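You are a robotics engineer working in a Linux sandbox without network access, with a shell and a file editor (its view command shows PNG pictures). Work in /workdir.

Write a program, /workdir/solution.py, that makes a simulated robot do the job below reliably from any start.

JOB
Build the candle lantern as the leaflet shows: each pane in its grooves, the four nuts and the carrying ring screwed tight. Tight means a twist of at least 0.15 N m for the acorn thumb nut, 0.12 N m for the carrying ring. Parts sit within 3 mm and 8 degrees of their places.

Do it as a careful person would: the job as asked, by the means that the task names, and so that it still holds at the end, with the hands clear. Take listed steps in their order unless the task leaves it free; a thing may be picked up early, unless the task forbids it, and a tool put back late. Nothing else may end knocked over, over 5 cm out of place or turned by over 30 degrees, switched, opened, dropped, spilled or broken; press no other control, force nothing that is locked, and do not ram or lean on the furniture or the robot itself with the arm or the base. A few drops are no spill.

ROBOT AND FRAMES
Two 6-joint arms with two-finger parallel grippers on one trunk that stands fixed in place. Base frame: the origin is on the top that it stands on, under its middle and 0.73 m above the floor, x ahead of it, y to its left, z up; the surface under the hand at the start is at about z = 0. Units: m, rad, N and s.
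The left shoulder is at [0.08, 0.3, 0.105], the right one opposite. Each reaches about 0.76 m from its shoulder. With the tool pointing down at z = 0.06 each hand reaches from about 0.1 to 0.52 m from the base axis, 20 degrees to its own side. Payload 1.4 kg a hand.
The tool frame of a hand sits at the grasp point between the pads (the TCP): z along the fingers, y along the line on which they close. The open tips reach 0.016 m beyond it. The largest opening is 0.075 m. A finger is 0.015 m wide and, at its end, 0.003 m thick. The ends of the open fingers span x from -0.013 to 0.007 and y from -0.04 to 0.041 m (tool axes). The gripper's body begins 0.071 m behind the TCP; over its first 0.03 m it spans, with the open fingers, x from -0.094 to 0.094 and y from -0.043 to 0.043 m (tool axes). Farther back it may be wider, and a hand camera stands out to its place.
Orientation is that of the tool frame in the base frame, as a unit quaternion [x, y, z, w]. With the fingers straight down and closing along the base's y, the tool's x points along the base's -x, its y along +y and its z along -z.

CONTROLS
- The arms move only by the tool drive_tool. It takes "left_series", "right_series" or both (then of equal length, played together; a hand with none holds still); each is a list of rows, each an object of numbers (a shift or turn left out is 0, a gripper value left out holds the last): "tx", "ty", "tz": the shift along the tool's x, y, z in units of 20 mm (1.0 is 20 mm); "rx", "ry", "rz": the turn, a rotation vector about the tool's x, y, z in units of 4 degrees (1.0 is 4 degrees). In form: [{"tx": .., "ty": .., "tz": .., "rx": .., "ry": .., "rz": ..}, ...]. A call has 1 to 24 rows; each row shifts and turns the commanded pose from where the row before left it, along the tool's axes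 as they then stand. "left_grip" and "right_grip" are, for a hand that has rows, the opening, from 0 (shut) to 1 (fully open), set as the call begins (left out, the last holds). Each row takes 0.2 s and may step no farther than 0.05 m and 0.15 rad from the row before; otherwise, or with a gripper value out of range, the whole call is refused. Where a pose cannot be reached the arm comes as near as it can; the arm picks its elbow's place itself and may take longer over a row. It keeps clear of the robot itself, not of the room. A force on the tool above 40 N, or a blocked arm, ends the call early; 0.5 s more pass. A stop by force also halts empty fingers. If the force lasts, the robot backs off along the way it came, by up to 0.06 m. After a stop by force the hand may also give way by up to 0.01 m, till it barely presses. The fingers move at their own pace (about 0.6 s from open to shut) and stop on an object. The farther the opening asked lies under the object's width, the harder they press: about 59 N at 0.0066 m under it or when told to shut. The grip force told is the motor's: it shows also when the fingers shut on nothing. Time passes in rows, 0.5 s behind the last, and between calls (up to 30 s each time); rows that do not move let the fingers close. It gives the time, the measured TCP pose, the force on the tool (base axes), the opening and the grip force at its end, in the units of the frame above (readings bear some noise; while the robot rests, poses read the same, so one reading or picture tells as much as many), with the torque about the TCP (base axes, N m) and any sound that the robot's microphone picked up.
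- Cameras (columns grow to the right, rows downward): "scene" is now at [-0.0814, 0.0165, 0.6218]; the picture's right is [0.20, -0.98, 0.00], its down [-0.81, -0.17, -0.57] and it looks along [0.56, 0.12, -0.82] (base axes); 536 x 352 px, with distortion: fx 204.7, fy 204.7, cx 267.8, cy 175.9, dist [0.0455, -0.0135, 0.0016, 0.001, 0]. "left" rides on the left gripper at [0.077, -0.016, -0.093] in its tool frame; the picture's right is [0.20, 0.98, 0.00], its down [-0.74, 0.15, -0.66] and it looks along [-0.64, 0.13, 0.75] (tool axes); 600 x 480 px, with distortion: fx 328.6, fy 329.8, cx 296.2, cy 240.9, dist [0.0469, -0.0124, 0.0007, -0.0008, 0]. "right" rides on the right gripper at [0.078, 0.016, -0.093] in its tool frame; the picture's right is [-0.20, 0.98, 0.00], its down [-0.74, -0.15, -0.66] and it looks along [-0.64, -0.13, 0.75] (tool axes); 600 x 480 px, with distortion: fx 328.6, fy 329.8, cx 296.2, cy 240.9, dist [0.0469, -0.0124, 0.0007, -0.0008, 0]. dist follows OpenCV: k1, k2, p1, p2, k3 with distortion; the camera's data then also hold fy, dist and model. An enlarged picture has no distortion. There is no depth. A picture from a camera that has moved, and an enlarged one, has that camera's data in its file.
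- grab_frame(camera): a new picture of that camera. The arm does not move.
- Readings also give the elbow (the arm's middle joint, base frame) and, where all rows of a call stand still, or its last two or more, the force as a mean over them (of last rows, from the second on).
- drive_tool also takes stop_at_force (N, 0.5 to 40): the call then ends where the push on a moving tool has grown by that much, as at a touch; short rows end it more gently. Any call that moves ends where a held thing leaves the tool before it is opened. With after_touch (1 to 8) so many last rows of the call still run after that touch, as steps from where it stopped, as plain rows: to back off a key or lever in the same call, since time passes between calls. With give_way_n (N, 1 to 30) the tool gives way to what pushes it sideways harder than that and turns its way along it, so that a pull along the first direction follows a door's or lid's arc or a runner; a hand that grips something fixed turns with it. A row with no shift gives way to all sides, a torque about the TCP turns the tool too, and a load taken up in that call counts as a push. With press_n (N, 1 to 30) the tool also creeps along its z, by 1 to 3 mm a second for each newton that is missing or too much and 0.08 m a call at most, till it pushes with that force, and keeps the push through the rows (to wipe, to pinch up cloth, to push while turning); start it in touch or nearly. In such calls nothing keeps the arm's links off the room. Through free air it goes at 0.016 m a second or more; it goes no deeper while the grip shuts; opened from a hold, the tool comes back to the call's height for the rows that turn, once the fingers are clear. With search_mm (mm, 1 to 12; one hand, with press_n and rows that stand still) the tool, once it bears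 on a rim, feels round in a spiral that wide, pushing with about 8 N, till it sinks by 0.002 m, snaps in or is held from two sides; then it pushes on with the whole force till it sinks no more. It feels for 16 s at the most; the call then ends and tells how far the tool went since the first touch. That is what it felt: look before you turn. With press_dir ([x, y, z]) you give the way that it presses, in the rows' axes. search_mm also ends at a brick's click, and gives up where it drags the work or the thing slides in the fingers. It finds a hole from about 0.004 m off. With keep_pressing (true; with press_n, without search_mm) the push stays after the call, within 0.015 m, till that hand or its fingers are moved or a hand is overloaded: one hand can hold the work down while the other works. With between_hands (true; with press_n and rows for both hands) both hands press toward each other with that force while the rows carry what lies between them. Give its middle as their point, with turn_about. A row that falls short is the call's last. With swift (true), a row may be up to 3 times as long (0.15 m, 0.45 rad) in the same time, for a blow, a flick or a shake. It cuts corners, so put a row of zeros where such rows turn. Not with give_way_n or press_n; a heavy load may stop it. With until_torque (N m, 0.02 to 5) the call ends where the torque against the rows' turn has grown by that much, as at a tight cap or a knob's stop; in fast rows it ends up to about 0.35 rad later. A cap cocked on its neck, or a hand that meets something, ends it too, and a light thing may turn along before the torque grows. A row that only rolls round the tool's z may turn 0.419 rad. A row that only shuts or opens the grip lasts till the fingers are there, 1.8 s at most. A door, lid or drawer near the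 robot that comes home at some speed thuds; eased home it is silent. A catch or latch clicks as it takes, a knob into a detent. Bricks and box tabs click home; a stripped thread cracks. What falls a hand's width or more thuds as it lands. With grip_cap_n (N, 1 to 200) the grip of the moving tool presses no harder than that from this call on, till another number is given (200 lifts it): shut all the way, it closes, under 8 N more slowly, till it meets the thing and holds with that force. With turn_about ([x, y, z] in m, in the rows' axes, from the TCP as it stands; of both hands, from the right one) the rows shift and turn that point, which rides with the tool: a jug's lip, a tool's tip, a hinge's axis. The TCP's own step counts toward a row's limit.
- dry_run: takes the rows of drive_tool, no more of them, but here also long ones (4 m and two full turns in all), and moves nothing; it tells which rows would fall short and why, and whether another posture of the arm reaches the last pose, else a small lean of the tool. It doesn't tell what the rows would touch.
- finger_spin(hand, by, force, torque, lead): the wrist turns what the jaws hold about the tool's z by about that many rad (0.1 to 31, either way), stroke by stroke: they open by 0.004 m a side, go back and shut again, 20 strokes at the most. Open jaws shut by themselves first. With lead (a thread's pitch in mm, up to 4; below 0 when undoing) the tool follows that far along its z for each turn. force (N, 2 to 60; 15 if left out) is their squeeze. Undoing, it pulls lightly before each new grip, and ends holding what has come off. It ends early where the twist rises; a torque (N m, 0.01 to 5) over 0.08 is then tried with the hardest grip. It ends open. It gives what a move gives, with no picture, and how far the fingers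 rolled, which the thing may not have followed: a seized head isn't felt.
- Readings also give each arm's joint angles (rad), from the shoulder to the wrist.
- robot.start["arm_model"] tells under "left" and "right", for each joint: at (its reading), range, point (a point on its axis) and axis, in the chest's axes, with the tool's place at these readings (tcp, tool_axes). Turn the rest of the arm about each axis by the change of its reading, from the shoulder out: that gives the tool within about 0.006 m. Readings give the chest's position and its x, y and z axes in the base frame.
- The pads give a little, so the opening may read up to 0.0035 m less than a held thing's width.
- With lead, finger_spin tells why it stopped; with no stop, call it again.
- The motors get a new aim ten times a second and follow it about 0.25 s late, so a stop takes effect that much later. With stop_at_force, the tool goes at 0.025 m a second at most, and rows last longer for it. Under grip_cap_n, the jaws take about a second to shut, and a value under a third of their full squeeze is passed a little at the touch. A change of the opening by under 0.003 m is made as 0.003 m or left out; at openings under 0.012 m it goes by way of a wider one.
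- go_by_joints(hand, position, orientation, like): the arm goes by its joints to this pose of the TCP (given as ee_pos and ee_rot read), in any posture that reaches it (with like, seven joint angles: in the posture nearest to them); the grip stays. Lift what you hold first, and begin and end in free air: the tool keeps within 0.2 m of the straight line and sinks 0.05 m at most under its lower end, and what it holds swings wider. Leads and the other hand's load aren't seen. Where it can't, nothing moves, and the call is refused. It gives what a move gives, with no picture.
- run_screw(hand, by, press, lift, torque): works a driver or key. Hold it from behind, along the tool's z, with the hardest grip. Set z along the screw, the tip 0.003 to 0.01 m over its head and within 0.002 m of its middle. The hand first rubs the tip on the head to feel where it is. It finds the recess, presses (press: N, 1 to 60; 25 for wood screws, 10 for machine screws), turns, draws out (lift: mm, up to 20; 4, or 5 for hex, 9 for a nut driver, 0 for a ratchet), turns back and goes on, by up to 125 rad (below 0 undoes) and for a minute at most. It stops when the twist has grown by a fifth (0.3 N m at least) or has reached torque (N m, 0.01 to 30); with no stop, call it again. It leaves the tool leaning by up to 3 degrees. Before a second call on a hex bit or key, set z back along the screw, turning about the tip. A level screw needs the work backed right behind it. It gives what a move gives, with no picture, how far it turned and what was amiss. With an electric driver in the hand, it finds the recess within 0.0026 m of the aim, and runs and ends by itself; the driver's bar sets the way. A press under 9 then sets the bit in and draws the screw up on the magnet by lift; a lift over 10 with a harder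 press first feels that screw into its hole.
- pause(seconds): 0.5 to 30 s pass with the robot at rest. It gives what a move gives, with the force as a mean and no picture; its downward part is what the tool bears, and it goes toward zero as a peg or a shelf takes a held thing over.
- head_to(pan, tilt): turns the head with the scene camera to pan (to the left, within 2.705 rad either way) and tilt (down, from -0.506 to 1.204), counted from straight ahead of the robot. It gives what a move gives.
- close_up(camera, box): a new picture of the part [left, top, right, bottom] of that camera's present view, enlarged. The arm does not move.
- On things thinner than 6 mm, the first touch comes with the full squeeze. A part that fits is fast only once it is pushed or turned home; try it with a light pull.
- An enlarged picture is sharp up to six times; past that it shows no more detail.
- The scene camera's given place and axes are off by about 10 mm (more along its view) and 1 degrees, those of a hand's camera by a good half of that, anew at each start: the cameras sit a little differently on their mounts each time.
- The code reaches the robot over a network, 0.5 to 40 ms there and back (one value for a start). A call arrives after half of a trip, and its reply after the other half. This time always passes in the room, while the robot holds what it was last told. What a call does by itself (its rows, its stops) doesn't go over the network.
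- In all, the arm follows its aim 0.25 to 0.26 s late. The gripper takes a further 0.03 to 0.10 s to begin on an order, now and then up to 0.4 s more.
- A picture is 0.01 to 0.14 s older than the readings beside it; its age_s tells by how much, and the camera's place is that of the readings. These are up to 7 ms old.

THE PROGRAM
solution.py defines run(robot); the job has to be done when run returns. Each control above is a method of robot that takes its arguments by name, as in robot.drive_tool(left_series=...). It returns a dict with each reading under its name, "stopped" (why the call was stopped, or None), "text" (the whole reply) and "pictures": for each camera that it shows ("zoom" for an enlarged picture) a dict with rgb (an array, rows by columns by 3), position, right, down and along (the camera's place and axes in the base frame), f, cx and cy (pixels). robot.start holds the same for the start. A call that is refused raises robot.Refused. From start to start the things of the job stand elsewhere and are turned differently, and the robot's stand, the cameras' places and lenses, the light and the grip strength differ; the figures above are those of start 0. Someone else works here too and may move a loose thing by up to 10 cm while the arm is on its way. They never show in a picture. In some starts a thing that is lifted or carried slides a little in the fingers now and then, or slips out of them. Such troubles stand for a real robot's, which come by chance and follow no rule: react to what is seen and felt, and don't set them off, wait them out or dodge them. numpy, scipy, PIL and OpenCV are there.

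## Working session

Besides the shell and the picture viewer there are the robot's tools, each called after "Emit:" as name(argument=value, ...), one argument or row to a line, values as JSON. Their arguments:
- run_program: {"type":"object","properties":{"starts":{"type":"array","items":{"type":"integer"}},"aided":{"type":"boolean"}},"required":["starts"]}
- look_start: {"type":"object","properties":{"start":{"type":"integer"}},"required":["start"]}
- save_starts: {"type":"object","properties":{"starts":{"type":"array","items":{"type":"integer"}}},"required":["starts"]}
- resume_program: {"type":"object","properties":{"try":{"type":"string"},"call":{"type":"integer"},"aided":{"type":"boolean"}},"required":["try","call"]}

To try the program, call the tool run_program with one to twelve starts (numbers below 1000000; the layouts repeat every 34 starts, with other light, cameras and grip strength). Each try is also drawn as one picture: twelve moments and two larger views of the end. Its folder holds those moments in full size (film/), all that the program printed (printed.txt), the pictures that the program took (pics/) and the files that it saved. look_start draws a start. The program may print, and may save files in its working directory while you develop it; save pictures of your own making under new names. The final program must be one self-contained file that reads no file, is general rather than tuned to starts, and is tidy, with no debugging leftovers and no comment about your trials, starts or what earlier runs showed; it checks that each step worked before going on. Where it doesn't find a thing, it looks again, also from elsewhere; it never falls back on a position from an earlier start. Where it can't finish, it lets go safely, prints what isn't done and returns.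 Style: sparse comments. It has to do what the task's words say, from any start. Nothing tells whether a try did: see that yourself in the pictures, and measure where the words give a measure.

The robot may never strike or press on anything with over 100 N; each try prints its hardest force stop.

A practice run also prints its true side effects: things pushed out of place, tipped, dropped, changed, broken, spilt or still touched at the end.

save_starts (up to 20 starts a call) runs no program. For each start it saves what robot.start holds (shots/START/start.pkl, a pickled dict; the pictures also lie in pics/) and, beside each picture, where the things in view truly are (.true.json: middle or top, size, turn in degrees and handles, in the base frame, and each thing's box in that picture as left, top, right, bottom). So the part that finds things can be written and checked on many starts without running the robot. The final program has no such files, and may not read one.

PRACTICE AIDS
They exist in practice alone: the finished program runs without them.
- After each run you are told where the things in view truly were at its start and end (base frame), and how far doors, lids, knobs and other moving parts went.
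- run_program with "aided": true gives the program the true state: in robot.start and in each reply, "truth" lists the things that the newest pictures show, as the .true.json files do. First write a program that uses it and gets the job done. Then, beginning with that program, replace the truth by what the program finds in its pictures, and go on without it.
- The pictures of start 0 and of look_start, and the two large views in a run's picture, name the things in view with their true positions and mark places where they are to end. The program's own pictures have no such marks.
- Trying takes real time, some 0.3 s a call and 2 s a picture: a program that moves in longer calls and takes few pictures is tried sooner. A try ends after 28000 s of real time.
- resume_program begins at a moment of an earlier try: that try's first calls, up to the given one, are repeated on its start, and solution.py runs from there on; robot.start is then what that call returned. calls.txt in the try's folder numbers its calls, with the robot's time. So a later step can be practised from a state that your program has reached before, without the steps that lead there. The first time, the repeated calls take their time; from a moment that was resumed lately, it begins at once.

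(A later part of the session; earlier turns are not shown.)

Emit:
run_program(
  starts=[102,103,104,105,107,108,109,110,111,113,114,115],
)

```text
start 102: the program ran to its end; ended at 2637 s after 1393 calls; force stops 0; side effects: none; picture: runs/048_start102/film.png
truly, at the start (base frame, m): lantern base middle [0.246, 0.109, 0.079], turned 95.0 degrees; candle socket middle [0.496, 0.198, 0.018], turned -89.0 degrees; wax candle middle [0.359, 0.291, 0.032], turned 129.0 degrees; grooved corner post middle [0.248, 0.288, 0.01], turned -66.0 degrees; amber pane middle [0.182, -0.125, 0.067], turned -104.0 degrees; grooved corner post middle [0.449, 0.373, 0.01], turned -59.0 degrees; amber pane middle [0.228, -0.137, 0.067], turned -104.0 degrees; grooved corner post middle [0.239, 0.398, 0.01], turned -110.0 degrees; amber pane middle [0.264, -0.145, 0.067], turned -104.0 degrees; grooved corner post middle [0.235, 0.554, 0.01], turned -99.0 degrees; amber pane middle [0.304, -0.156, 0.067], turned -104.0 degrees; lantern roof middle [0.513, 0.001, 0.037], turned 63.0 degrees; acorn thumb nut middle [0.091, 0.071, 0.015], turned 15.0 degrees; acorn thumb nut middle [0.25, -0.008, 0.015], turned -25.0 degrees; acorn thumb nut middle [0.384, 0.226, 0.015], turned -138.0 degrees; acorn thumb nut middle [0.363, 0.055, 0.015], turned -9.0 degrees
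truly, at the end (base frame, m): lantern base middle [0.279, 0.09, 0.079], turned 64.0 degrees; grooved corner post middle [0.254, 0.16, 0.081], turned -116.0 degrees; grooved corner post middle [0.209, 0.065, 0.081], turned -25.0 degrees; amber pane middle [0.257, 0.042, 0.08], turned -25.0 degrees; grooved corner post middle [0.304, 0.021, 0.081], turned 64.0 degrees; amber pane middle [0.233, 0.114, 0.08], turned -115.0 degrees; lantern roof middle [0.28, 0.09, 0.179], turned 64.0 degrees; acorn thumb nut middle [0.21, 0.066, 0.16], turned -51.0 degrees; acorn thumb nut middle [0.303, 0.021, 0.16], turned 10.0 degrees; acorn thumb nut middle [0.348, 0.114, 0.16], turned -102.0 degrees; acorn thumb nut middle [0.255, 0.16, 0.16], turned 76.0 degrees; carrying ring middle [0.28, 0.09, 0.234], turned -11.0 degrees
FINISHED 1393

start 103: the program ran to its end; ended at 2564 s after 1286 calls; force stops 0; side effects: none; picture: runs/048_start103/film.png
truly, at the start (base frame, m): lantern base middle [0.298, 0.041, 0.079], turned -86.0 degrees; candle socket middle [0.222, -0.115, 0.018], turned -46.0 degrees; wax candle middle [0.244, 0.173, 0.032], turned -178.0 degrees; grooved corner post middle [0.298, 0.248, 0.01], turned -73.0 degrees; amber pane middle [0.319, -0.286, 0.067], turned -86.0 degrees; grooved corner post middle [0.342, 0.315, 0.01], turned -92.0 degrees; amber pane middle [0.361, -0.283, 0.067], turned -86.0 degrees; grooved corner post middle [0.307, 0.363, 0.01], turned -94.0 degrees; amber pane middle [0.397, -0.281, 0.067], turned -86.0 degrees; grooved corner post middle [0.398, 0.422, 0.01], turned -107.0 degrees; amber pane middle [0.439, -0.278, 0.067], turned -86.0 degrees; lantern roof middle [0.464, 0.191, 0.037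], turned -96.0 degrees; acorn thumb nut middle [0.068, -0.085, 0.015], turned -36.0 degrees; acorn thumb nut middle [0.358, -0.099, 0.015], turned -114.0 degrees; acorn thumb nut middle [0.1, 0.069, 0.015], turned -8.0 degrees; acorn thumb nut middle [0.29, -0.152, 0.015], turned -69.0 degrees
truly, at the end (base frame, m): lantern base middle [0.298, 0.041, 0.079], turned -86.0 degrees; grooved corner post middle [0.25, -0.015, 0.081], turned 95.0 degrees; grooved corner post middle [0.242, 0.089, 0.081], turned 4.0 degrees; amber pane middle [0.246, 0.038, 0.08], turned 94.0 degrees; lantern roof middle [0.299, 0.04, 0.179], turned -176.0 degrees; acorn thumb nut middle [0.346, 0.097, 0.16], turned 84.0 degrees; acorn thumb nut middle [0.242, 0.089, 0.16], turned -170.0 degrees; acorn thumb nut middle [0.354, -0.007, 0.16], turned -61.0 degrees; acorn thumb nut middle [0.25, -0.015, 0.16], turned 3.0 degrees; carrying ring middle [0.299, 0.04, 0.234], turned -100.0 degrees
TROUBLE the nut is not where it was 727
TROUBLE the nut is not where it was 861
FINISHED 1286

start 104: the program ran to its end; ended at 2437 s after 1204 calls; force stops 0; side effects: none; picture: runs/048_start104/film.png
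truly, at the start (base frame, m): lantern base middle [0.304, 0.036, 0.079], turned -83.0 degrees; candle socket middle [0.467, 0.204, 0.018], turned -10.0 degrees; wax candle middle [0.269, -0.094, 0.032], turned -137.0 degrees; grooved corner post middle [0.307, 0.221, 0.01], turned -122.0 degrees; amber pane middle [0.258, -0.304, 0.067], turned -92.0 degrees; grooved corner post middle [0.444, 0.286, 0.01], turned -67.0 degrees; amber pane middle [0.309, -0.308, 0.067], turned -92.0 degrees; grooved corner post middle [0.252, 0.299, 0.01], turned -93.0 degrees; amber pane middle [0.342, -0.307, 0.067], turned -92.0 degrees; amber pane middle [0.384, -0.311, 0.068], turned -92.0 degrees; lantern roof middle [0.465, 0.05, 0.037], turned -90.0 degrees; acorn thumb nut middle [0.127, 0.054, 0.015], turned -122.0 degrees; acorn thumb nut middle [0.193, 0.065, 0.015], turned 106.0 degrees; acorn thumb nut middle [0.382, -0.168, 0.015], turned -32.0 degrees; acorn thumb nut middle [0.099, -0.144, 0.015], turned 85.0 degrees; carrying ring middle [0.439, -0.051, 0.029], turned 7.0 degrees
truly, at the end (base frame, m): lantern base middle [0.305, 0.036, 0.079], turned -83.0 degrees; grooved corner post middle [0.259, -0.022, 0.081], turned 98.0 degrees; amber pane middle [0.299, 0.088, 0.08], turned -174.0 degrees; grooved corner post middle [0.35, 0.094, 0.081], turned -85.0 degrees; grooved corner post middle [0.246, 0.081, 0.081], turned -83.0 degrees; amber pane middle [0.253, 0.03, 0.08], turned 97.0 degrees; lantern roof middle [0.305, 0.035, 0.179], turned -83.0 degrees; acorn thumb nut middle [0.247, 0.081, 0.16], turned -50.0 degrees; acorn thumb nut middle [0.362, -0.01, 0.16], turned 178.0 degrees; acorn thumb nut middle [0.259, -0.022, 0.16], turned 60.0 degrees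; acorn thumb nut middle [0.35, 0.093, 0.16], turned -171.0 degrees; carrying ring middle [0.305, 0.035, 0.234], turned -4.0 degrees
TROUBLE the candle is not where it was 98
FINISHED 1204

start 105: the program ran to its end; ended at 2683 s after 1381 calls; force stops 0; side effects: none; picture: runs/048_start105/film.png
truly, at the start (base frame, m): lantern base middle [0.268, -0.115, 0.079], turned 101.0 degrees; candle socket middle [0.211, 0.083, 0.018], turned -75.0 degrees; wax candle middle [0.526, 0.093, 0.032], turned -158.0 degrees; grooved corner post middle [0.427, 0.089, 0.01], turned -114.0 degrees; amber pane middle [0.361, -0.38, 0.067], turned -89.0 degrees; grooved corner post middle [0.273, 0.212, 0.01], turned -100.0 degrees; amber pane middle [0.408, -0.379, 0.067], turned -89.0 degrees; grooved corner post middle [0.42, 0.209, 0.01], turned -111.0 degrees; amber pane middle [0.445, -0.378, 0.067], turned -89.0 degrees; grooved corner post middle [0.464, 0.27, 0.01], turned -94.0 degrees; amber pane middle [0.487, -0.377, 0.067], turned -89.0 degrees; lantern roof middle [0.477, -0.042, 0.037], turned 177.0 degrees; acorn thumb nut middle [0.491, -0.205, 0.015], turned -61.0 degrees; acorn thumb nut middle [0.322, -0.486, 0.015], turned -166.0 degrees; acorn thumb nut middle [0.274, -0.255, 0.015], turned -172.0 degrees; acorn thumb nut middle [0.135, -0.159, 0.015], turned -147.0 degrees
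truly, at the end (base frame, m): lantern base middle [0.281, -0.118, 0.079], turned 111.0 degrees; grooved corner post middle [0.213, -0.088, 0.081], turned 21.0 degrees; amber pane middle [0.232, -0.138, 0.08], turned -69.0 degrees; grooved corner post middle [0.312, -0.052, 0.081], turned -70.0 degrees; amber pane middle [0.263, -0.069, 0.08], turned 20.0 degrees; grooved corner post middle [0.25, -0.186, 0.081], turned 110.0 degrees; lantern roof middle [0.281, -0.118, 0.179], turned -160.0 degrees; acorn thumb nut middle [0.25, -0.185, 0.16], turned -33.0 degrees; acorn thumb nut middle [0.214, -0.088, 0.16], turned -91.0 degrees; acorn thumb nut middle [0.348, -0.149, 0.16], turned -158.0 degrees; acorn thumb nut middle [0.311, -0.051, 0.16], turned -165.0 degrees; carrying ring middle [0.281, -0.118, 0.234], turned -107.0 degrees
truly, parts that move: brown mailer right inner wall turns from 90 (shut) to 0 (open) degrees: 0 at the start, 0 to 0 on the way, 0 at the end
TROUBLE the post slipped out of the fingers 352
TROUBLE the pane slipped out of the fingers 471
TROUBLE the pane is not where it was 487
TROUBLE the nut does not go tight 878
FINISHED 1381

start 107: the program ran to its end; ended at 2394 s after 1264 calls; force stops 0; side effects: none; picture: runs/048_start107/film.png
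truly, at the start (base frame, m): lantern base middle [0.274, -0.102, 0.079], turned 18.0 degrees; candle socket middle [0.293, 0.079, 0.018], turned -14.0 degrees; wax candle middle [0.147, -0.021, 0.032], turned 78.0 degrees; grooved corner post middle [0.458, 0.148, 0.01], turned -102.0 degrees; amber pane middle [0.314, -0.369, 0.067], turned -76.0 degrees; grooved corner post middle [0.461, 0.208, 0.01], turned -98.0 degrees; amber pane middle [0.36, -0.358, 0.067], turned -76.0 degrees; grooved corner post middle [0.226, 0.239, 0.01], turned -70.0 degrees; amber pane middle [0.396, -0.349, 0.067], turned -76.0 degrees; grooved corner post middle [0.429, 0.314, 0.01], turned -95.0 degrees; amber pane middle [0.437, -0.339, 0.067], turned -76.0 degrees; lantern roof middle [0.45, -0.026, 0.037], turned -81.0 degrees; acorn thumb nut middle [0.173, 0.07, 0.015], turned 104.0 degrees; acorn thumb nut middle [0.49, -0.136, 0.015], turned 176.0 degrees; acorn thumb nut middle [0.195, -0.431, 0.015], turned 34.0 degrees; acorn thumb nut middle [0.231, -0.296, 0.015], turned 164.0 degrees
truly, at the end (base frame, m): lantern base middle [0.275, -0.102, 0.079], turned 19.0 degrees; grooved corner post middle [0.241, -0.167, 0.081], turned 109.0 degrees; grooved corner post middle [0.308, -0.036, 0.081], turned -71.0 degrees; grooved corner post middle [0.208, -0.069, 0.081], turned -70.0 degrees; amber pane middle [0.226, -0.118, 0.08], turned -72.0 degrees; amber pane middle [0.258, -0.052, 0.08], turned 18.0 degrees; lantern roof middle [0.276, -0.102, 0.179], turned -71.0 degrees; acorn thumb nut middle [0.307, -0.036, 0.16], turned -160.0 degrees; acorn thumb nut middle [0.34, -0.134, 0.16], turned -110.0 degrees; acorn thumb nut middle [0.209, -0.069, 0.16], turned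 53.0 degrees; acorn thumb nut middle [0.242, -0.167, 0.16], turned 128.0 degrees; carrying ring middle [0.276, -0.102, 0.234], turned 64.0 degrees
FINISHED 1264

start 108: the program ran to its end; ended at 2513 s after 1379 calls; force stops 0; side effects: none; picture: runs/048_start108/film.png
truly, at the start (base frame, m): lantern base middle [0.28, -0.115, 0.079], turned 129.0 degrees; candle socket middle [0.232, 0.043, 0.018], turned 79.0 degrees; wax candle middle [0.107, 0.062, 0.032], turned -61.0 degrees; grooved corner post middle [0.413, 0.135, 0.01], turned -69.0 degrees; amber pane middle [0.258, -0.397, 0.067], turned -82.0 degrees; grooved corner post middle [0.296, 0.203, 0.01], turned -98.0 degrees; amber pane middle [0.305, -0.39, 0.067], turned -82.0 degrees; grooved corner post middle [0.276, 0.27, 0.01], turned -91.0 degrees; amber pane middle [0.341, -0.384, 0.067], turned -82.0 degrees; grooved corner post middle [0.356, 0.331, 0.01], turned -80.0 degrees; amber pane middle [0.383, -0.378, 0.067], turned -82.0 degrees; lantern roof middle [0.476, -0.038, 0.037], turned -89.0 degrees; acorn thumb nut middle [0.25, -0.278, 0.015], turned -25.0 degrees; acorn thumb nut middle [0.472, -0.185, 0.015], turned 23.0 degrees; acorn thumb nut middle [0.308, 0.108, 0.015], turned -170.0 degrees; acorn thumb nut middle [0.515, -0.291, 0.015], turned 21.0 degrees
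truly, at the end (base frame, m): lantern base middle [0.28, -0.115, 0.079], turned 128.0 degrees; grooved corner post middle [0.271, -0.189, 0.081], turned 128.0 degrees; amber pane middle [0.239, -0.148, 0.08], turned -52.0 degrees; grooved corner post middle [0.206, -0.106, 0.081], turned -51.0 degrees; grooved corner post middle [0.289, -0.042, 0.081], turned -52.0 degrees; amber pane middle [0.248, -0.074, 0.08], turned 38.0 degrees; lantern roof middle [0.28, -0.116, 0.179], turned -52.0 degrees; acorn thumb nut middle [0.207, -0.107, 0.16], turned -42.0 degrees; acorn thumb nut middle [0.271, -0.188, 0.16], turned 7.0 degrees; acorn thumb nut middle [0.288, -0.042, 0.16], turned -125.0 degrees; acorn thumb nut middle [0.353, -0.124, 0.16], turned -9.0 degrees; carrying ring middle [0.28, -0.116, 0.234], turned -17.0 degrees
TROUBLE the candle is not where it was 104
TROUBLE the post slipped out of the fingers 363
TROUBLE the ring slipped out of the fingers 1220
FINISHED 1379

start 109: the program ran to its end; ended at 2546 s after 1353 calls; force stops 0; side effects: none; picture: runs/048_start109/film.png
truly, at the start (base frame, m): lantern base middle [0.234, -0.159, 0.079], turned 168.0 degrees; candle socket middle [0.062, -0.139, 0.018], turned -51.0 degrees; wax candle middle [0.35, 0.239, 0.032], turned -173.0 degrees; grooved corner post middle [0.388, 0.009, 0.01], turned -124.0 degrees; amber pane middle [0.275, -0.514, 0.067], turned -89.0 degrees; grooved corner post middle [0.182, 0.032, 0.01], turned -73.0 degrees; amber pane middle [0.323, -0.512, 0.067], turned -89.0 degrees; grooved corner post middle [0.294, 0.165, 0.01], turned -100.0 degrees; amber pane middle [0.359, -0.512, 0.067], turned -89.0 degrees; grooved corner post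 middle [0.25, 0.246, 0.01], turned -124.0 degrees; amber pane middle [0.401, -0.511, 0.067], turned -89.0 degrees; lantern roof middle [0.415, -0.141, 0.037], turned -78.0 degrees; acorn thumb nut middle [0.14, -0.049, 0.015], turned -1.0 degrees; acorn thumb nut middle [0.251, -0.316, 0.015], turned -162.0 degrees; acorn thumb nut middle [0.359, -0.336, 0.015], turned 133.0 degrees; carrying ring middle [0.408, -0.273, 0.029], turned 32.0 degrees
truly, at the end (base frame, m): lantern base middle [0.264, -0.111, 0.079], turned 140.0 degrees; grooved corner post middle [0.19, -0.117, 0.081], turned 49.0 degrees; amber pane middle [0.224, -0.076, 0.08], turned 50.0 degrees; grooved corner post middle [0.257, -0.037, 0.081], turned -130.0 degrees; amber pane middle [0.231, -0.151, 0.08], turned 140.0 degrees; grooved corner post middle [0.271, -0.184, 0.081], turned 50.0 degrees; lantern roof middle [0.264, -0.112, 0.179], turned -130.0 degrees; acorn thumb nut middle [0.19, -0.117, 0.16], turned 51.0 degrees; acorn thumb nut middle [0.257, -0.037, 0.16], turned -170.0 degrees; acorn thumb nut middle [0.27, -0.184, 0.16], turned -133.0 degrees; acorn thumb nut middle [0.337, -0.104, 0.16], turned -97.0 degrees; carrying ring middle [0.264, -0.112, 0.234], turned 85.0 degrees
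truly, parts that move: brown mailer right inner wall turns from 90 (shut) to 0 (open) degrees: 0 at the start, 0 to 0 on the way, 0 at the end; brown mailer right outer wall turns from 90 (shut) to 0 (open) degrees: -0 at the start, -0 to -0 on the way, -0 at the end
TROUBLE the post is not where it was 306
TROUBLE the post was missed by the fingers 331
TROUBLE the post is not where it was 348
TROUBLE the nut is not in its seat 1094
FINISHED 1353

start 110: the program ran to its end; ended at 2370 s after 1264 calls; force stops 0; side effects: none; picture: runs/048_start110/film.png
truly, at the start (base frame, m): lantern base middle [0.283, -0.075, 0.079], turned -113.0 degrees; candle socket middle [0.352, 0.112, 0.018], turned 21.0 degrees; wax candle middle [0.214, 0.063, 0.032], turned -76.0 degrees; grooved corner post middle [0.225, 0.136, 0.01], turned -96.0 degrees; amber pane middle [0.241, -0.381, 0.067], turned -81.0 degrees; grooved corner post middle [0.462, 0.213, 0.01], turned -67.0 degrees; amber pane middle [0.288, -0.373, 0.067], turned -81.0 degrees; grooved corner post middle [0.293, 0.21, 0.01], turned -99.0 degrees; amber pane middle [0.324, -0.368, 0.067], turned -81.0 degrees; grooved corner post middle [0.385, 0.32, 0.01], turned -120.0 degrees; amber pane middle [0.366, -0.361, 0.067], turned -81.0 degrees; lantern roof middle [0.48, 0.085, 0.037], turned -78.0 degrees; acorn thumb nut middle [0.45, -0.064, 0.015], turned 61.0 degrees; acorn thumb nut middle [0.44, -0.134, 0.015], turned 153.0 degrees; acorn thumb nut middle [0.092, 0.031, 0.015], turned -53.0 degrees; acorn thumb nut middle [0.358, -0.214, 0.015], turned -115.0 degrees
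truly, at the end (base frame, m): lantern base middle [0.283, -0.075, 0.079], turned -113.0 degrees; grooved corner post middle [0.256, -0.007, 0.081], turned -23.0 degrees; grooved corner post middle [0.214, -0.102, 0.081], turned -23.0 degrees; amber pane middle [0.235, -0.055, 0.08], turned 67.0 degrees; lantern roof middle [0.283, -0.075, 0.179], turned -23.0 degrees; acorn thumb nut middle [0.351, -0.047, 0.16], turned 2.0 degrees; acorn thumb nut middle [0.311, -0.143, 0.16], turned 98.0 degrees; acorn thumb nut middle [0.255, -0.007, 0.16], turned -100.0 degrees; acorn thumb nut middle [0.215, -0.103, 0.16], turned -114.0 degrees; carrying ring middle [0.283, -0.075, 0.234], turned -107.0 degrees
TROUBLE the post slipped out of the fingers 284
FINISHED 1264

start 111: the program ran to its end; ended at 2562 s after 1296 calls; force stops 0; side effects: none; picture: runs/048_start111/film.png
truly, at the start (base frame, m): lantern base middle [0.301, -0.086, 0.079], turned -101.0 degrees; candle socket middle [0.135, 0.183, 0.018], turned 169.0 degrees; wax candle middle [0.433, -0.277, 0.032], turned -37.0 degrees; grooved corner post middle [0.264, 0.046, 0.01], turned -110.0 degrees; amber pane middle [0.263, -0.411, 0.067], turned -83.0 degrees; grooved corner post middle [0.424, 0.172, 0.01], turned -90.0 degrees; amber pane middle [0.31, -0.405, 0.067], turned -83.0 degrees; grooved corner post middle [0.394, 0.247, 0.01], turned -76.0 degrees; amber pane middle [0.346, -0.4, 0.067], turned -83.0 degrees; grooved corner post middle [0.29, 0.352, 0.01], turned -84.0 degrees; amber pane middle [0.388, -0.395, 0.067], turned -83.0 degrees; lantern roof middle [0.469, -0.074, 0.037], turned -95.0 degrees; acorn thumb nut middle [0.478, -0.338, 0.015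], turned 136.0 degrees; acorn thumb nut middle [0.191, -0.016, 0.015], turned -70.0 degrees; acorn thumb nut middle [0.283, -0.21, 0.015], turned 22.0 degrees; acorn thumb nut middle [0.439, -0.219, 0.015], turned 24.0 degrees
truly, at the end (base frame, m): lantern base middle [0.278, -0.086, 0.079], turned -116.0 degrees; grooved corner post middle [0.208, -0.11, 0.081], turned 65.0 degrees; amber pane middle [0.232, -0.062, 0.08], turned 63.0 degrees; grooved corner post middle [0.255, -0.016, 0.081], turned -27.0 degrees; lantern roof middle [0.278, -0.086, 0.18], turned -116.0 degrees; acorn thumb nut middle [0.209, -0.11, 0.16], turned -95.0 degrees; acorn thumb nut middle [0.254, -0.016, 0.16], turned -66.0 degrees; acorn thumb nut middle [0.348, -0.062, 0.16], turned 120.0 degrees; acorn thumb nut middle [0.302, -0.156, 0.16], turned 25.0 degrees; carrying ring middle [0.278, -0.086, 0.234], turned -7.0 degrees
TROUBLE the post is not where it was 287
FINISHED 1296

start 113: the program ran to its end; ended at 2376 s after 1212 calls; force stops 0; side effects: none; picture: runs/048_start113/film.png
truly, at the start (base frame, m): lantern base middle [0.392, -0.148, 0.079], turned 5.0 degrees; candle socket middle [0.29, 0.012, 0.018], turned 174.0 degrees; wax candle middle [0.176, 0.03, 0.032], turned -136.0 degrees; grooved corner post middle [0.428, 0.154, 0.01], turned -106.0 degrees; amber pane middle [0.166, -0.448, 0.067], turned -59.0 degrees; grooved corner post middle [0.247, 0.19, 0.01], turned -101.0 degrees; amber pane middle [0.207, -0.424, 0.067], turned -59.0 degrees; grooved corner post middle [0.361, 0.243, 0.01], turned -90.0 degrees; grooved corner post middle [0.429, 0.313, 0.01], turned -126.0 degrees; amber pane middle [0.274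, -0.383, 0.067], turned -59.0 degrees; lantern roof middle [0.47, 0.022, 0.037], turned -9.0 degrees; acorn thumb nut middle [0.461, -0.387, 0.015], turned -39.0 degrees; acorn thumb nut middle [0.165, -0.197, 0.015], turned -52.0 degrees; acorn thumb nut middle [0.44, -0.295, 0.015], turned -114.0 degrees; acorn thumb nut middle [0.536, -0.298, 0.015], turned 80.0 degrees; carrying ring middle [0.238, -0.252, 0.029], turned -167.0 degrees
truly, at the end (base frame, m): lantern base middle [0.323, -0.116, 0.079], turned 14.0 degrees; grooved corner post middle [0.361, -0.053, 0.081], turned -76.0 degrees; grooved corner post middle [0.259, -0.078, 0.081], turned -76.0 degrees; amber pane middle [0.31, -0.065, 0.08], turned 14.0 degrees; grooved corner post middle [0.285, -0.18, 0.081], turned 105.0 degrees; amber pane middle [0.272, -0.13, 0.08], turned -75.0 degrees; lantern roof middle [0.323, -0.116, 0.179], turned -76.0 degrees; acorn thumb nut middle [0.285, -0.179, 0.16], turned 54.0 degrees; acorn thumb nut middle [0.36, -0.052, 0.16], turned 0.0 degrees; acorn thumb nut middle [0.259, -0.078, 0.16], turned -142.0 degrees; acorn thumb nut middle [0.386, -0.153, 0.16], turned 64.0 degrees; carrying ring middle [0.323, -0.116, 0.234], turned -120.0 degrees
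TROUBLE the nut is not where it was 876
FINISHED 1212

start 114: the program ran to its end; ended at 2337 s after 1217 calls; force stops 0; side effects: none; picture: runs/048_start114/film.png
truly, at the start (base frame, m): lantern base middle [0.31, -0.062, 0.079], turned -80.0 degrees; candle socket middle [0.086, -0.093, 0.018], turned -92.0 degrees; wax candle middle [0.397, 0.241, 0.032], turned 65.0 degrees; grooved corner post middle [0.288, 0.16, 0.01], turned -84.0 degrees; amber pane middle [0.207, -0.4, 0.067], turned -91.0 degrees; grooved corner post middle [0.276, 0.095, 0.01], turned -101.0 degrees; amber pane middle [0.254, -0.401, 0.067], turned -91.0 degrees; grooved corner post middle [0.294, 0.241, 0.01], turned -101.0 degrees; amber pane middle [0.291, -0.401, 0.067], turned -91.0 degrees; grooved corner post middle [0.261, 0.298, 0.01], turned -98.0 degrees; amber pane middle [0.333, -0.402, 0.067], turned -91.0 degrees; lantern roof middle [0.469, -0.024, 0.037], turned -91.0 degrees; acorn thumb nut middle [0.455, -0.181, 0.015], turned 112.0 degrees; acorn thumb nut middle [0.257, -0.184, 0.015], turned -167.0 degrees; acorn thumb nut middle [0.434, -0.37, 0.015], turned -63.0 degrees; acorn thumb nut middle [0.212, -0.192, 0.015], turned 146.0 degrees
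truly, at the end (base frame, m): lantern base middle [0.309, -0.062, 0.079], turned -80.0 degrees; grooved corner post middle [0.351, -0.001, 0.081], turned -79.0 degrees; amber pane middle [0.3, -0.011, 0.08], turned 10.0 degrees; grooved corner post middle [0.248, -0.02, 0.081], turned -79.0 degrees; amber pane middle [0.361, -0.053, 0.08], turned -80.0 degrees; grooved corner post middle [0.267, -0.123, 0.081], turned 100.0 degrees; amber pane middle [0.258, -0.071, 0.08], turned 100.0 degrees; lantern roof middle [0.309, -0.063, 0.179], turned -79.0 degrees; acorn thumb nut middle [0.37, -0.104, 0.16], turned 63.0 degrees; acorn thumb nut middle [0.268, -0.123, 0.16], turned -58.0 degrees; acorn thumb nut middle [0.249, -0.02, 0.16], turned 54.0 degrees; acorn thumb nut middle [0.351, -0.001, 0.16], turned 155.0 degrees; carrying ring middle [0.309, -0.063, 0.234], turned 76.0 degrees
FINISHED 1217

start 115: the program ran to its end; ended at 2339 s after 1186 calls; force stops 0; side effects: none; picture: runs/048_start115/film.png
truly, at the start (base frame, m): lantern base middle [0.303, -0.124, 0.079], turned 179.0 degrees; candle socket middle [0.116, -0.159, 0.018], turned 62.0 degrees; wax candle middle [0.288, 0.133, 0.032], turned -57.0 degrees; grooved corner post middle [0.227, -0.012, 0.01], turned -91.0 degrees; amber pane middle [0.307, -0.433, 0.067], turned -98.0 degrees; grooved corner post middle [0.27, 0.059, 0.01], turned -105.0 degrees; amber pane middle [0.354, -0.439, 0.067], turned -98.0 degrees; grooved corner post middle [0.447, 0.15, 0.01], turned -107.0 degrees; amber pane middle [0.39, -0.444, 0.067], turned -98.0 degrees; grooved corner post middle [0.24, 0.248, 0.01], turned -122.0 degrees; amber pane middle [0.432, -0.45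, 0.067], turned -98.0 degrees; lantern roof middle [0.47, -0.195, 0.037], turned -88.0 degrees; acorn thumb nut middle [0.315, -0.557, 0.015], turned 145.0 degrees; acorn thumb nut middle [0.595, -0.37, 0.015], turned -43.0 degrees; acorn thumb nut middle [0.194, -0.106, 0.015], turned 21.0 degrees; acorn thumb nut middle [0.333, -0.291, 0.015], turned 175.0 degrees
truly, at the end (base frame, m): lantern base middle [0.306, -0.112, 0.079], turned -172.0 degrees; grooved corner post middle [0.351, -0.053, 0.081], turned -82.0 degrees; amber pane middle [0.254, -0.119, 0.08], turned -82.0 degrees; grooved corner post middle [0.261, -0.17, 0.081], turned 98.0 degrees; amber pane middle [0.3, -0.06, 0.08], turned 8.0 degrees; grooved corner post middle [0.247, -0.067, 0.081], turned -82.0 degrees; lantern roof middle [0.307, -0.112, 0.179], turned -82.0 degrees; acorn thumb nut middle [0.261, -0.17, 0.16], turned 146.0 degrees; acorn thumb nut middle [0.35, -0.053, 0.16], turned 25.0 degrees; acorn thumb nut middle [0.364, -0.156, 0.16], turned 42.0 degrees; acorn thumb nut middle [0.247, -0.067, 0.16], turned 155.0 degrees; carrying ring middle [0.307, -0.112, 0.234], turned -24.0 degrees
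FINISHED 1186
```

```bash
cd /workdir && cat src/77_screw.py && for r in runs/048_*; do echo == $r; grep -h "tight\|TROUBLE" $r/log.txt | grep -v "done" | cut -c1-130 | head -14; done | head -90
```

```text
# -------------------------------------------------------- screwing parts on

THREADS, PITCH = {"nut": 0.006, "ring": 0.0044}, 0.001
# The twist that ends a firm stroke and that stroke's length; a twist that friction alone never gives.
FIRM, SURE_TWIST = {"nut": (0.3, 35 * DEG), "ring": (0.2, 22 * DEG)}, 0.36
FIRST_TURN = turn(Z, -degrees(0, 60, 30))
STROKE_ANGLES = degrees(0, 355, 5)
# The grips for turning, an opening that clears the part all round, and the angle after which it can be gripped again.
TURNING = {"nut": (pinch([15], degrees(15, 50, 5), 7), 0.032, 1e-3),
           "ring": (hoop_pinch(degrees(40, 70, 5)), 0.058, PI / 2)}


def longest_run(good):
    """First index and length of the longest run of true values around a circle."""
    lengths = np.cumprod([np.roll(good, -k) for k in range(len(good))], 0).sum(0)
    return lengths.argmax(), lengths.max()


class Strokes:
    """Turns a part clockwise with a hand that swings to and fro between two angles about the part's axis."""

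    def __init__(self, arm, part, grip, first, last, at):
        self.arm, self.part, self.grip, self.axis = arm, part, grip, part.pose
        self.first, self.last, self.at = first, last, at
        self.turned = 0
        self.depth = part.T[2, 3] - SEAT_HEIGHT[part.name]

    def swing(self, angle, pace, press=0, **options):
        sunk = min(self.turned / (2 * PI) * PITCH, max(self.depth, 0))
        way = above(self.axis, -sunk - press) @ turn(Z, -np.linspace(self.at, angle, 30)) @ self.grip
        stopped = self.arm.follow(way, pace, **options)
        self.at = angle - wrap(angle + yaw_of(inv(self.axis) @ self.arm.hand.pose @ inv(self.grip)))
        return stopped

    def stroke(self, force, torque, pace, most, press=0):
        """One stroke, aimed lower by the press so that the lantern stays put; tells whether the twist stopped it."""
        _, gap, period = TURNING[self.part.name]
        begin = self.first + (self.turned - self.first) % period
        if self.swing(begin, 1.0):
            raise Trouble(f"the hand cannot turn the {self.part.name}")
        self.arm.grip(0, force)
        gripped = 0.005 < self.arm.gap < gap - 0.006
        if gripped and press:
            self.swing(begin, pace, press)
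        before = self.arm.gap, self.arm.torque[2], self.arm.force[2]
        stopped = gripped and self.swing(min(self.last, begin + most), pace, press, until_torque=torque)
        self.turned, twist = self.turned + self.at - begin, self.arm.torque[Z]
        log("stroke", force, round(before[0] * 1000, 1), round((self.at - begin) / DEG), round(self.turned / 2 / PI, 2), bool(stopped), before[1], self.arm.torque[2], before[2], self.arm.force)
        if press:
            self.swing(self.at, pace)
        self.arm.grip(gap)
        if not gripped:
            raise Trouble(f"the fingers missed the {self.part.name}")
        return "torque" in str(stopped) or (press > 0 and twist > SURE_TWIST)

    def run_down(self):
        """Turns lightly until the part is snug, then firmly until well over the twist that it needs stops the hand."""
        for _ in range(80):
            if self.turned > 2 * PI * (self.depth / PITCH + 1.5) or self.stroke(15, 0.1, 1.0, PI):
                break
        torque, length = FIRM[self.part.name]
        return any(self.stroke(59, torque, 0.3, length, 0.005) for _ in range(6))


class Screwer(Fitter):
    """Starts the nuts and the ring on their threads and tightens them."""

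    def start_thread(self, arm, seat):
        part = arm.load
        self.park(self.other(arm))
        way = self.hand_for(arm, self.base.pose @ above(seat, -0.002) @ turn(Z, -degrees(0, 60, 5)))
        arm.follow(way, 0.5, until_torque=0.15)
        if self.miss(arm, seat)[0] > 0.003:
            arm.follow(way[::-1], 0.5)
            raise Trouble(f"the {part.name} does not take the thread")
        self.leave(arm, seat @ turn(Z, yaw_of(inv(self.base.pose @ seat) @ part.pose)))

    def plan_strokes(self, part):
        """The arm, the grip, the two angles of the longest stroke, and the angle at which to come and go."""
        grips, gap, period = TURNING[part.name]
        plans = []
        for arm, grip in itertools.product(self.arms, grips):
            tools = part.pose @ turn(Z, -STROKE_ANGLES) @ grip
            ease = self.ease(arm, above(tools[:, None], np.array([-THREADS[part.name], 0])), gap, [part])
            first, count = longest_run(ease > 0.35)
            angles = STROKE_ANGLES[1] * (first + np.arange(count))
            if count > 1 and angles[-1] - angles[0] > period + 9 * DEG:
                entry = self.ease(arm, stacked(np.roll(tools, -first, 0)[:count], HOVER), gap, [part])
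                worth = min(angles[-1] - angles[0], period + 20 * DEG if period > 1 else PI) - 0.3 * np.arccos(-grip[2, 2])
                plans.append((worth * (entry.max() > 0.2), arm, grip, angles[0], angles[-1], angles[entry.argmax()]))
        if not plans or max(plan[0] for plan in plans) <= 0:
            raise Trouble(f"no arm can turn the {part.name}")
        return max(plans, key=lambda plan: plan[0])[1:]

    def tighten(self, part):
        seat = flat(*part.T[:2, 3], yaw_of(part.T), SEAT_HEIGHT[part.name])
        part.T = above(seat, part.T[2, 3] - seat[2, 3])
        arm, grip, first, last, entry = self.plan_strokes(part)
        log("strokes", arm.name, np.arccos(-grip[2, 2]) / DEG, (last - first) / DEG, (entry - first) / DEG, part.T[2, 3] - seat[2, 3])
        if not self.approach(arm, part, turn(Z, -entry) @ grip, TURNING[part.name][1]):
            raise Trouble(f"the fingers missed the {part.name}")
        strokes = Strokes(arm, part, grip, first, last, entry)
        try:
            tight = strokes.run_down()
            strokes.swing(entry, 1.0)
        finally:
            part.T = above(part.T, -min(strokes.turned / (2 * PI) * PITCH, strokes.depth)) @ turn(Z, -strokes.turned)
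        self.rise(arm, HOVER)
        if not (self.sits(part, seat @ turn(Z, -strokes.turned), 0.003) and tight):
            raise Trouble(f"the {part.name} does not go tight")
== runs/048_start102
== runs/048_start103
[610 c727 2486s cpu81] TROUBLE the nut is not where it was
[715 c861 3095s cpu106] TROUBLE the nut is not where it was
== runs/048_start104
[118 c98 261s cpu26] TROUBLE the candle is not where it was
== runs/048_start105
[376 c352 935s cpu45] TROUBLE the post slipped out of the fingers
[486 c471 1279s cpu59] TROUBLE the pane slipped out of the fingers
[510 c487 1324s cpu65] TROUBLE the pane is not where it was
[777 c878 2843s cpu99] TROUBLE the nut does not go tight
== runs/048_start107
== runs/048_start108
[113 c104 269s cpu24] TROUBLE the candle is not where it was
[379 c363 938s cpu44] TROUBLE the post slipped out of the fingers
[956 c1220 4638s cpu147] TROUBLE the ring slipped out of the fingers
== runs/048_start109
[332 c306 776s cpu40] TROUBLE the post is not where it was
[367 c331 858s cpu47] TROUBLE the post was missed by the fingers
[394 c348 914s cpu54] TROUBLE the post is not where it was
[904 c1094 3719s cpu117] TROUBLE the nut is not in its seat
== runs/048_start110
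[290 c284 714s cpu31] TROUBLE the post slipped out of the fingers
== runs/048_start111
[324 c287 756s cpu44] TROUBLE the post is not where it was
== runs/048_start113
[720 c876 3229s cpu87] TROUBLE the nut is not where it was
== runs/048_start114
== runs/048_start115
```

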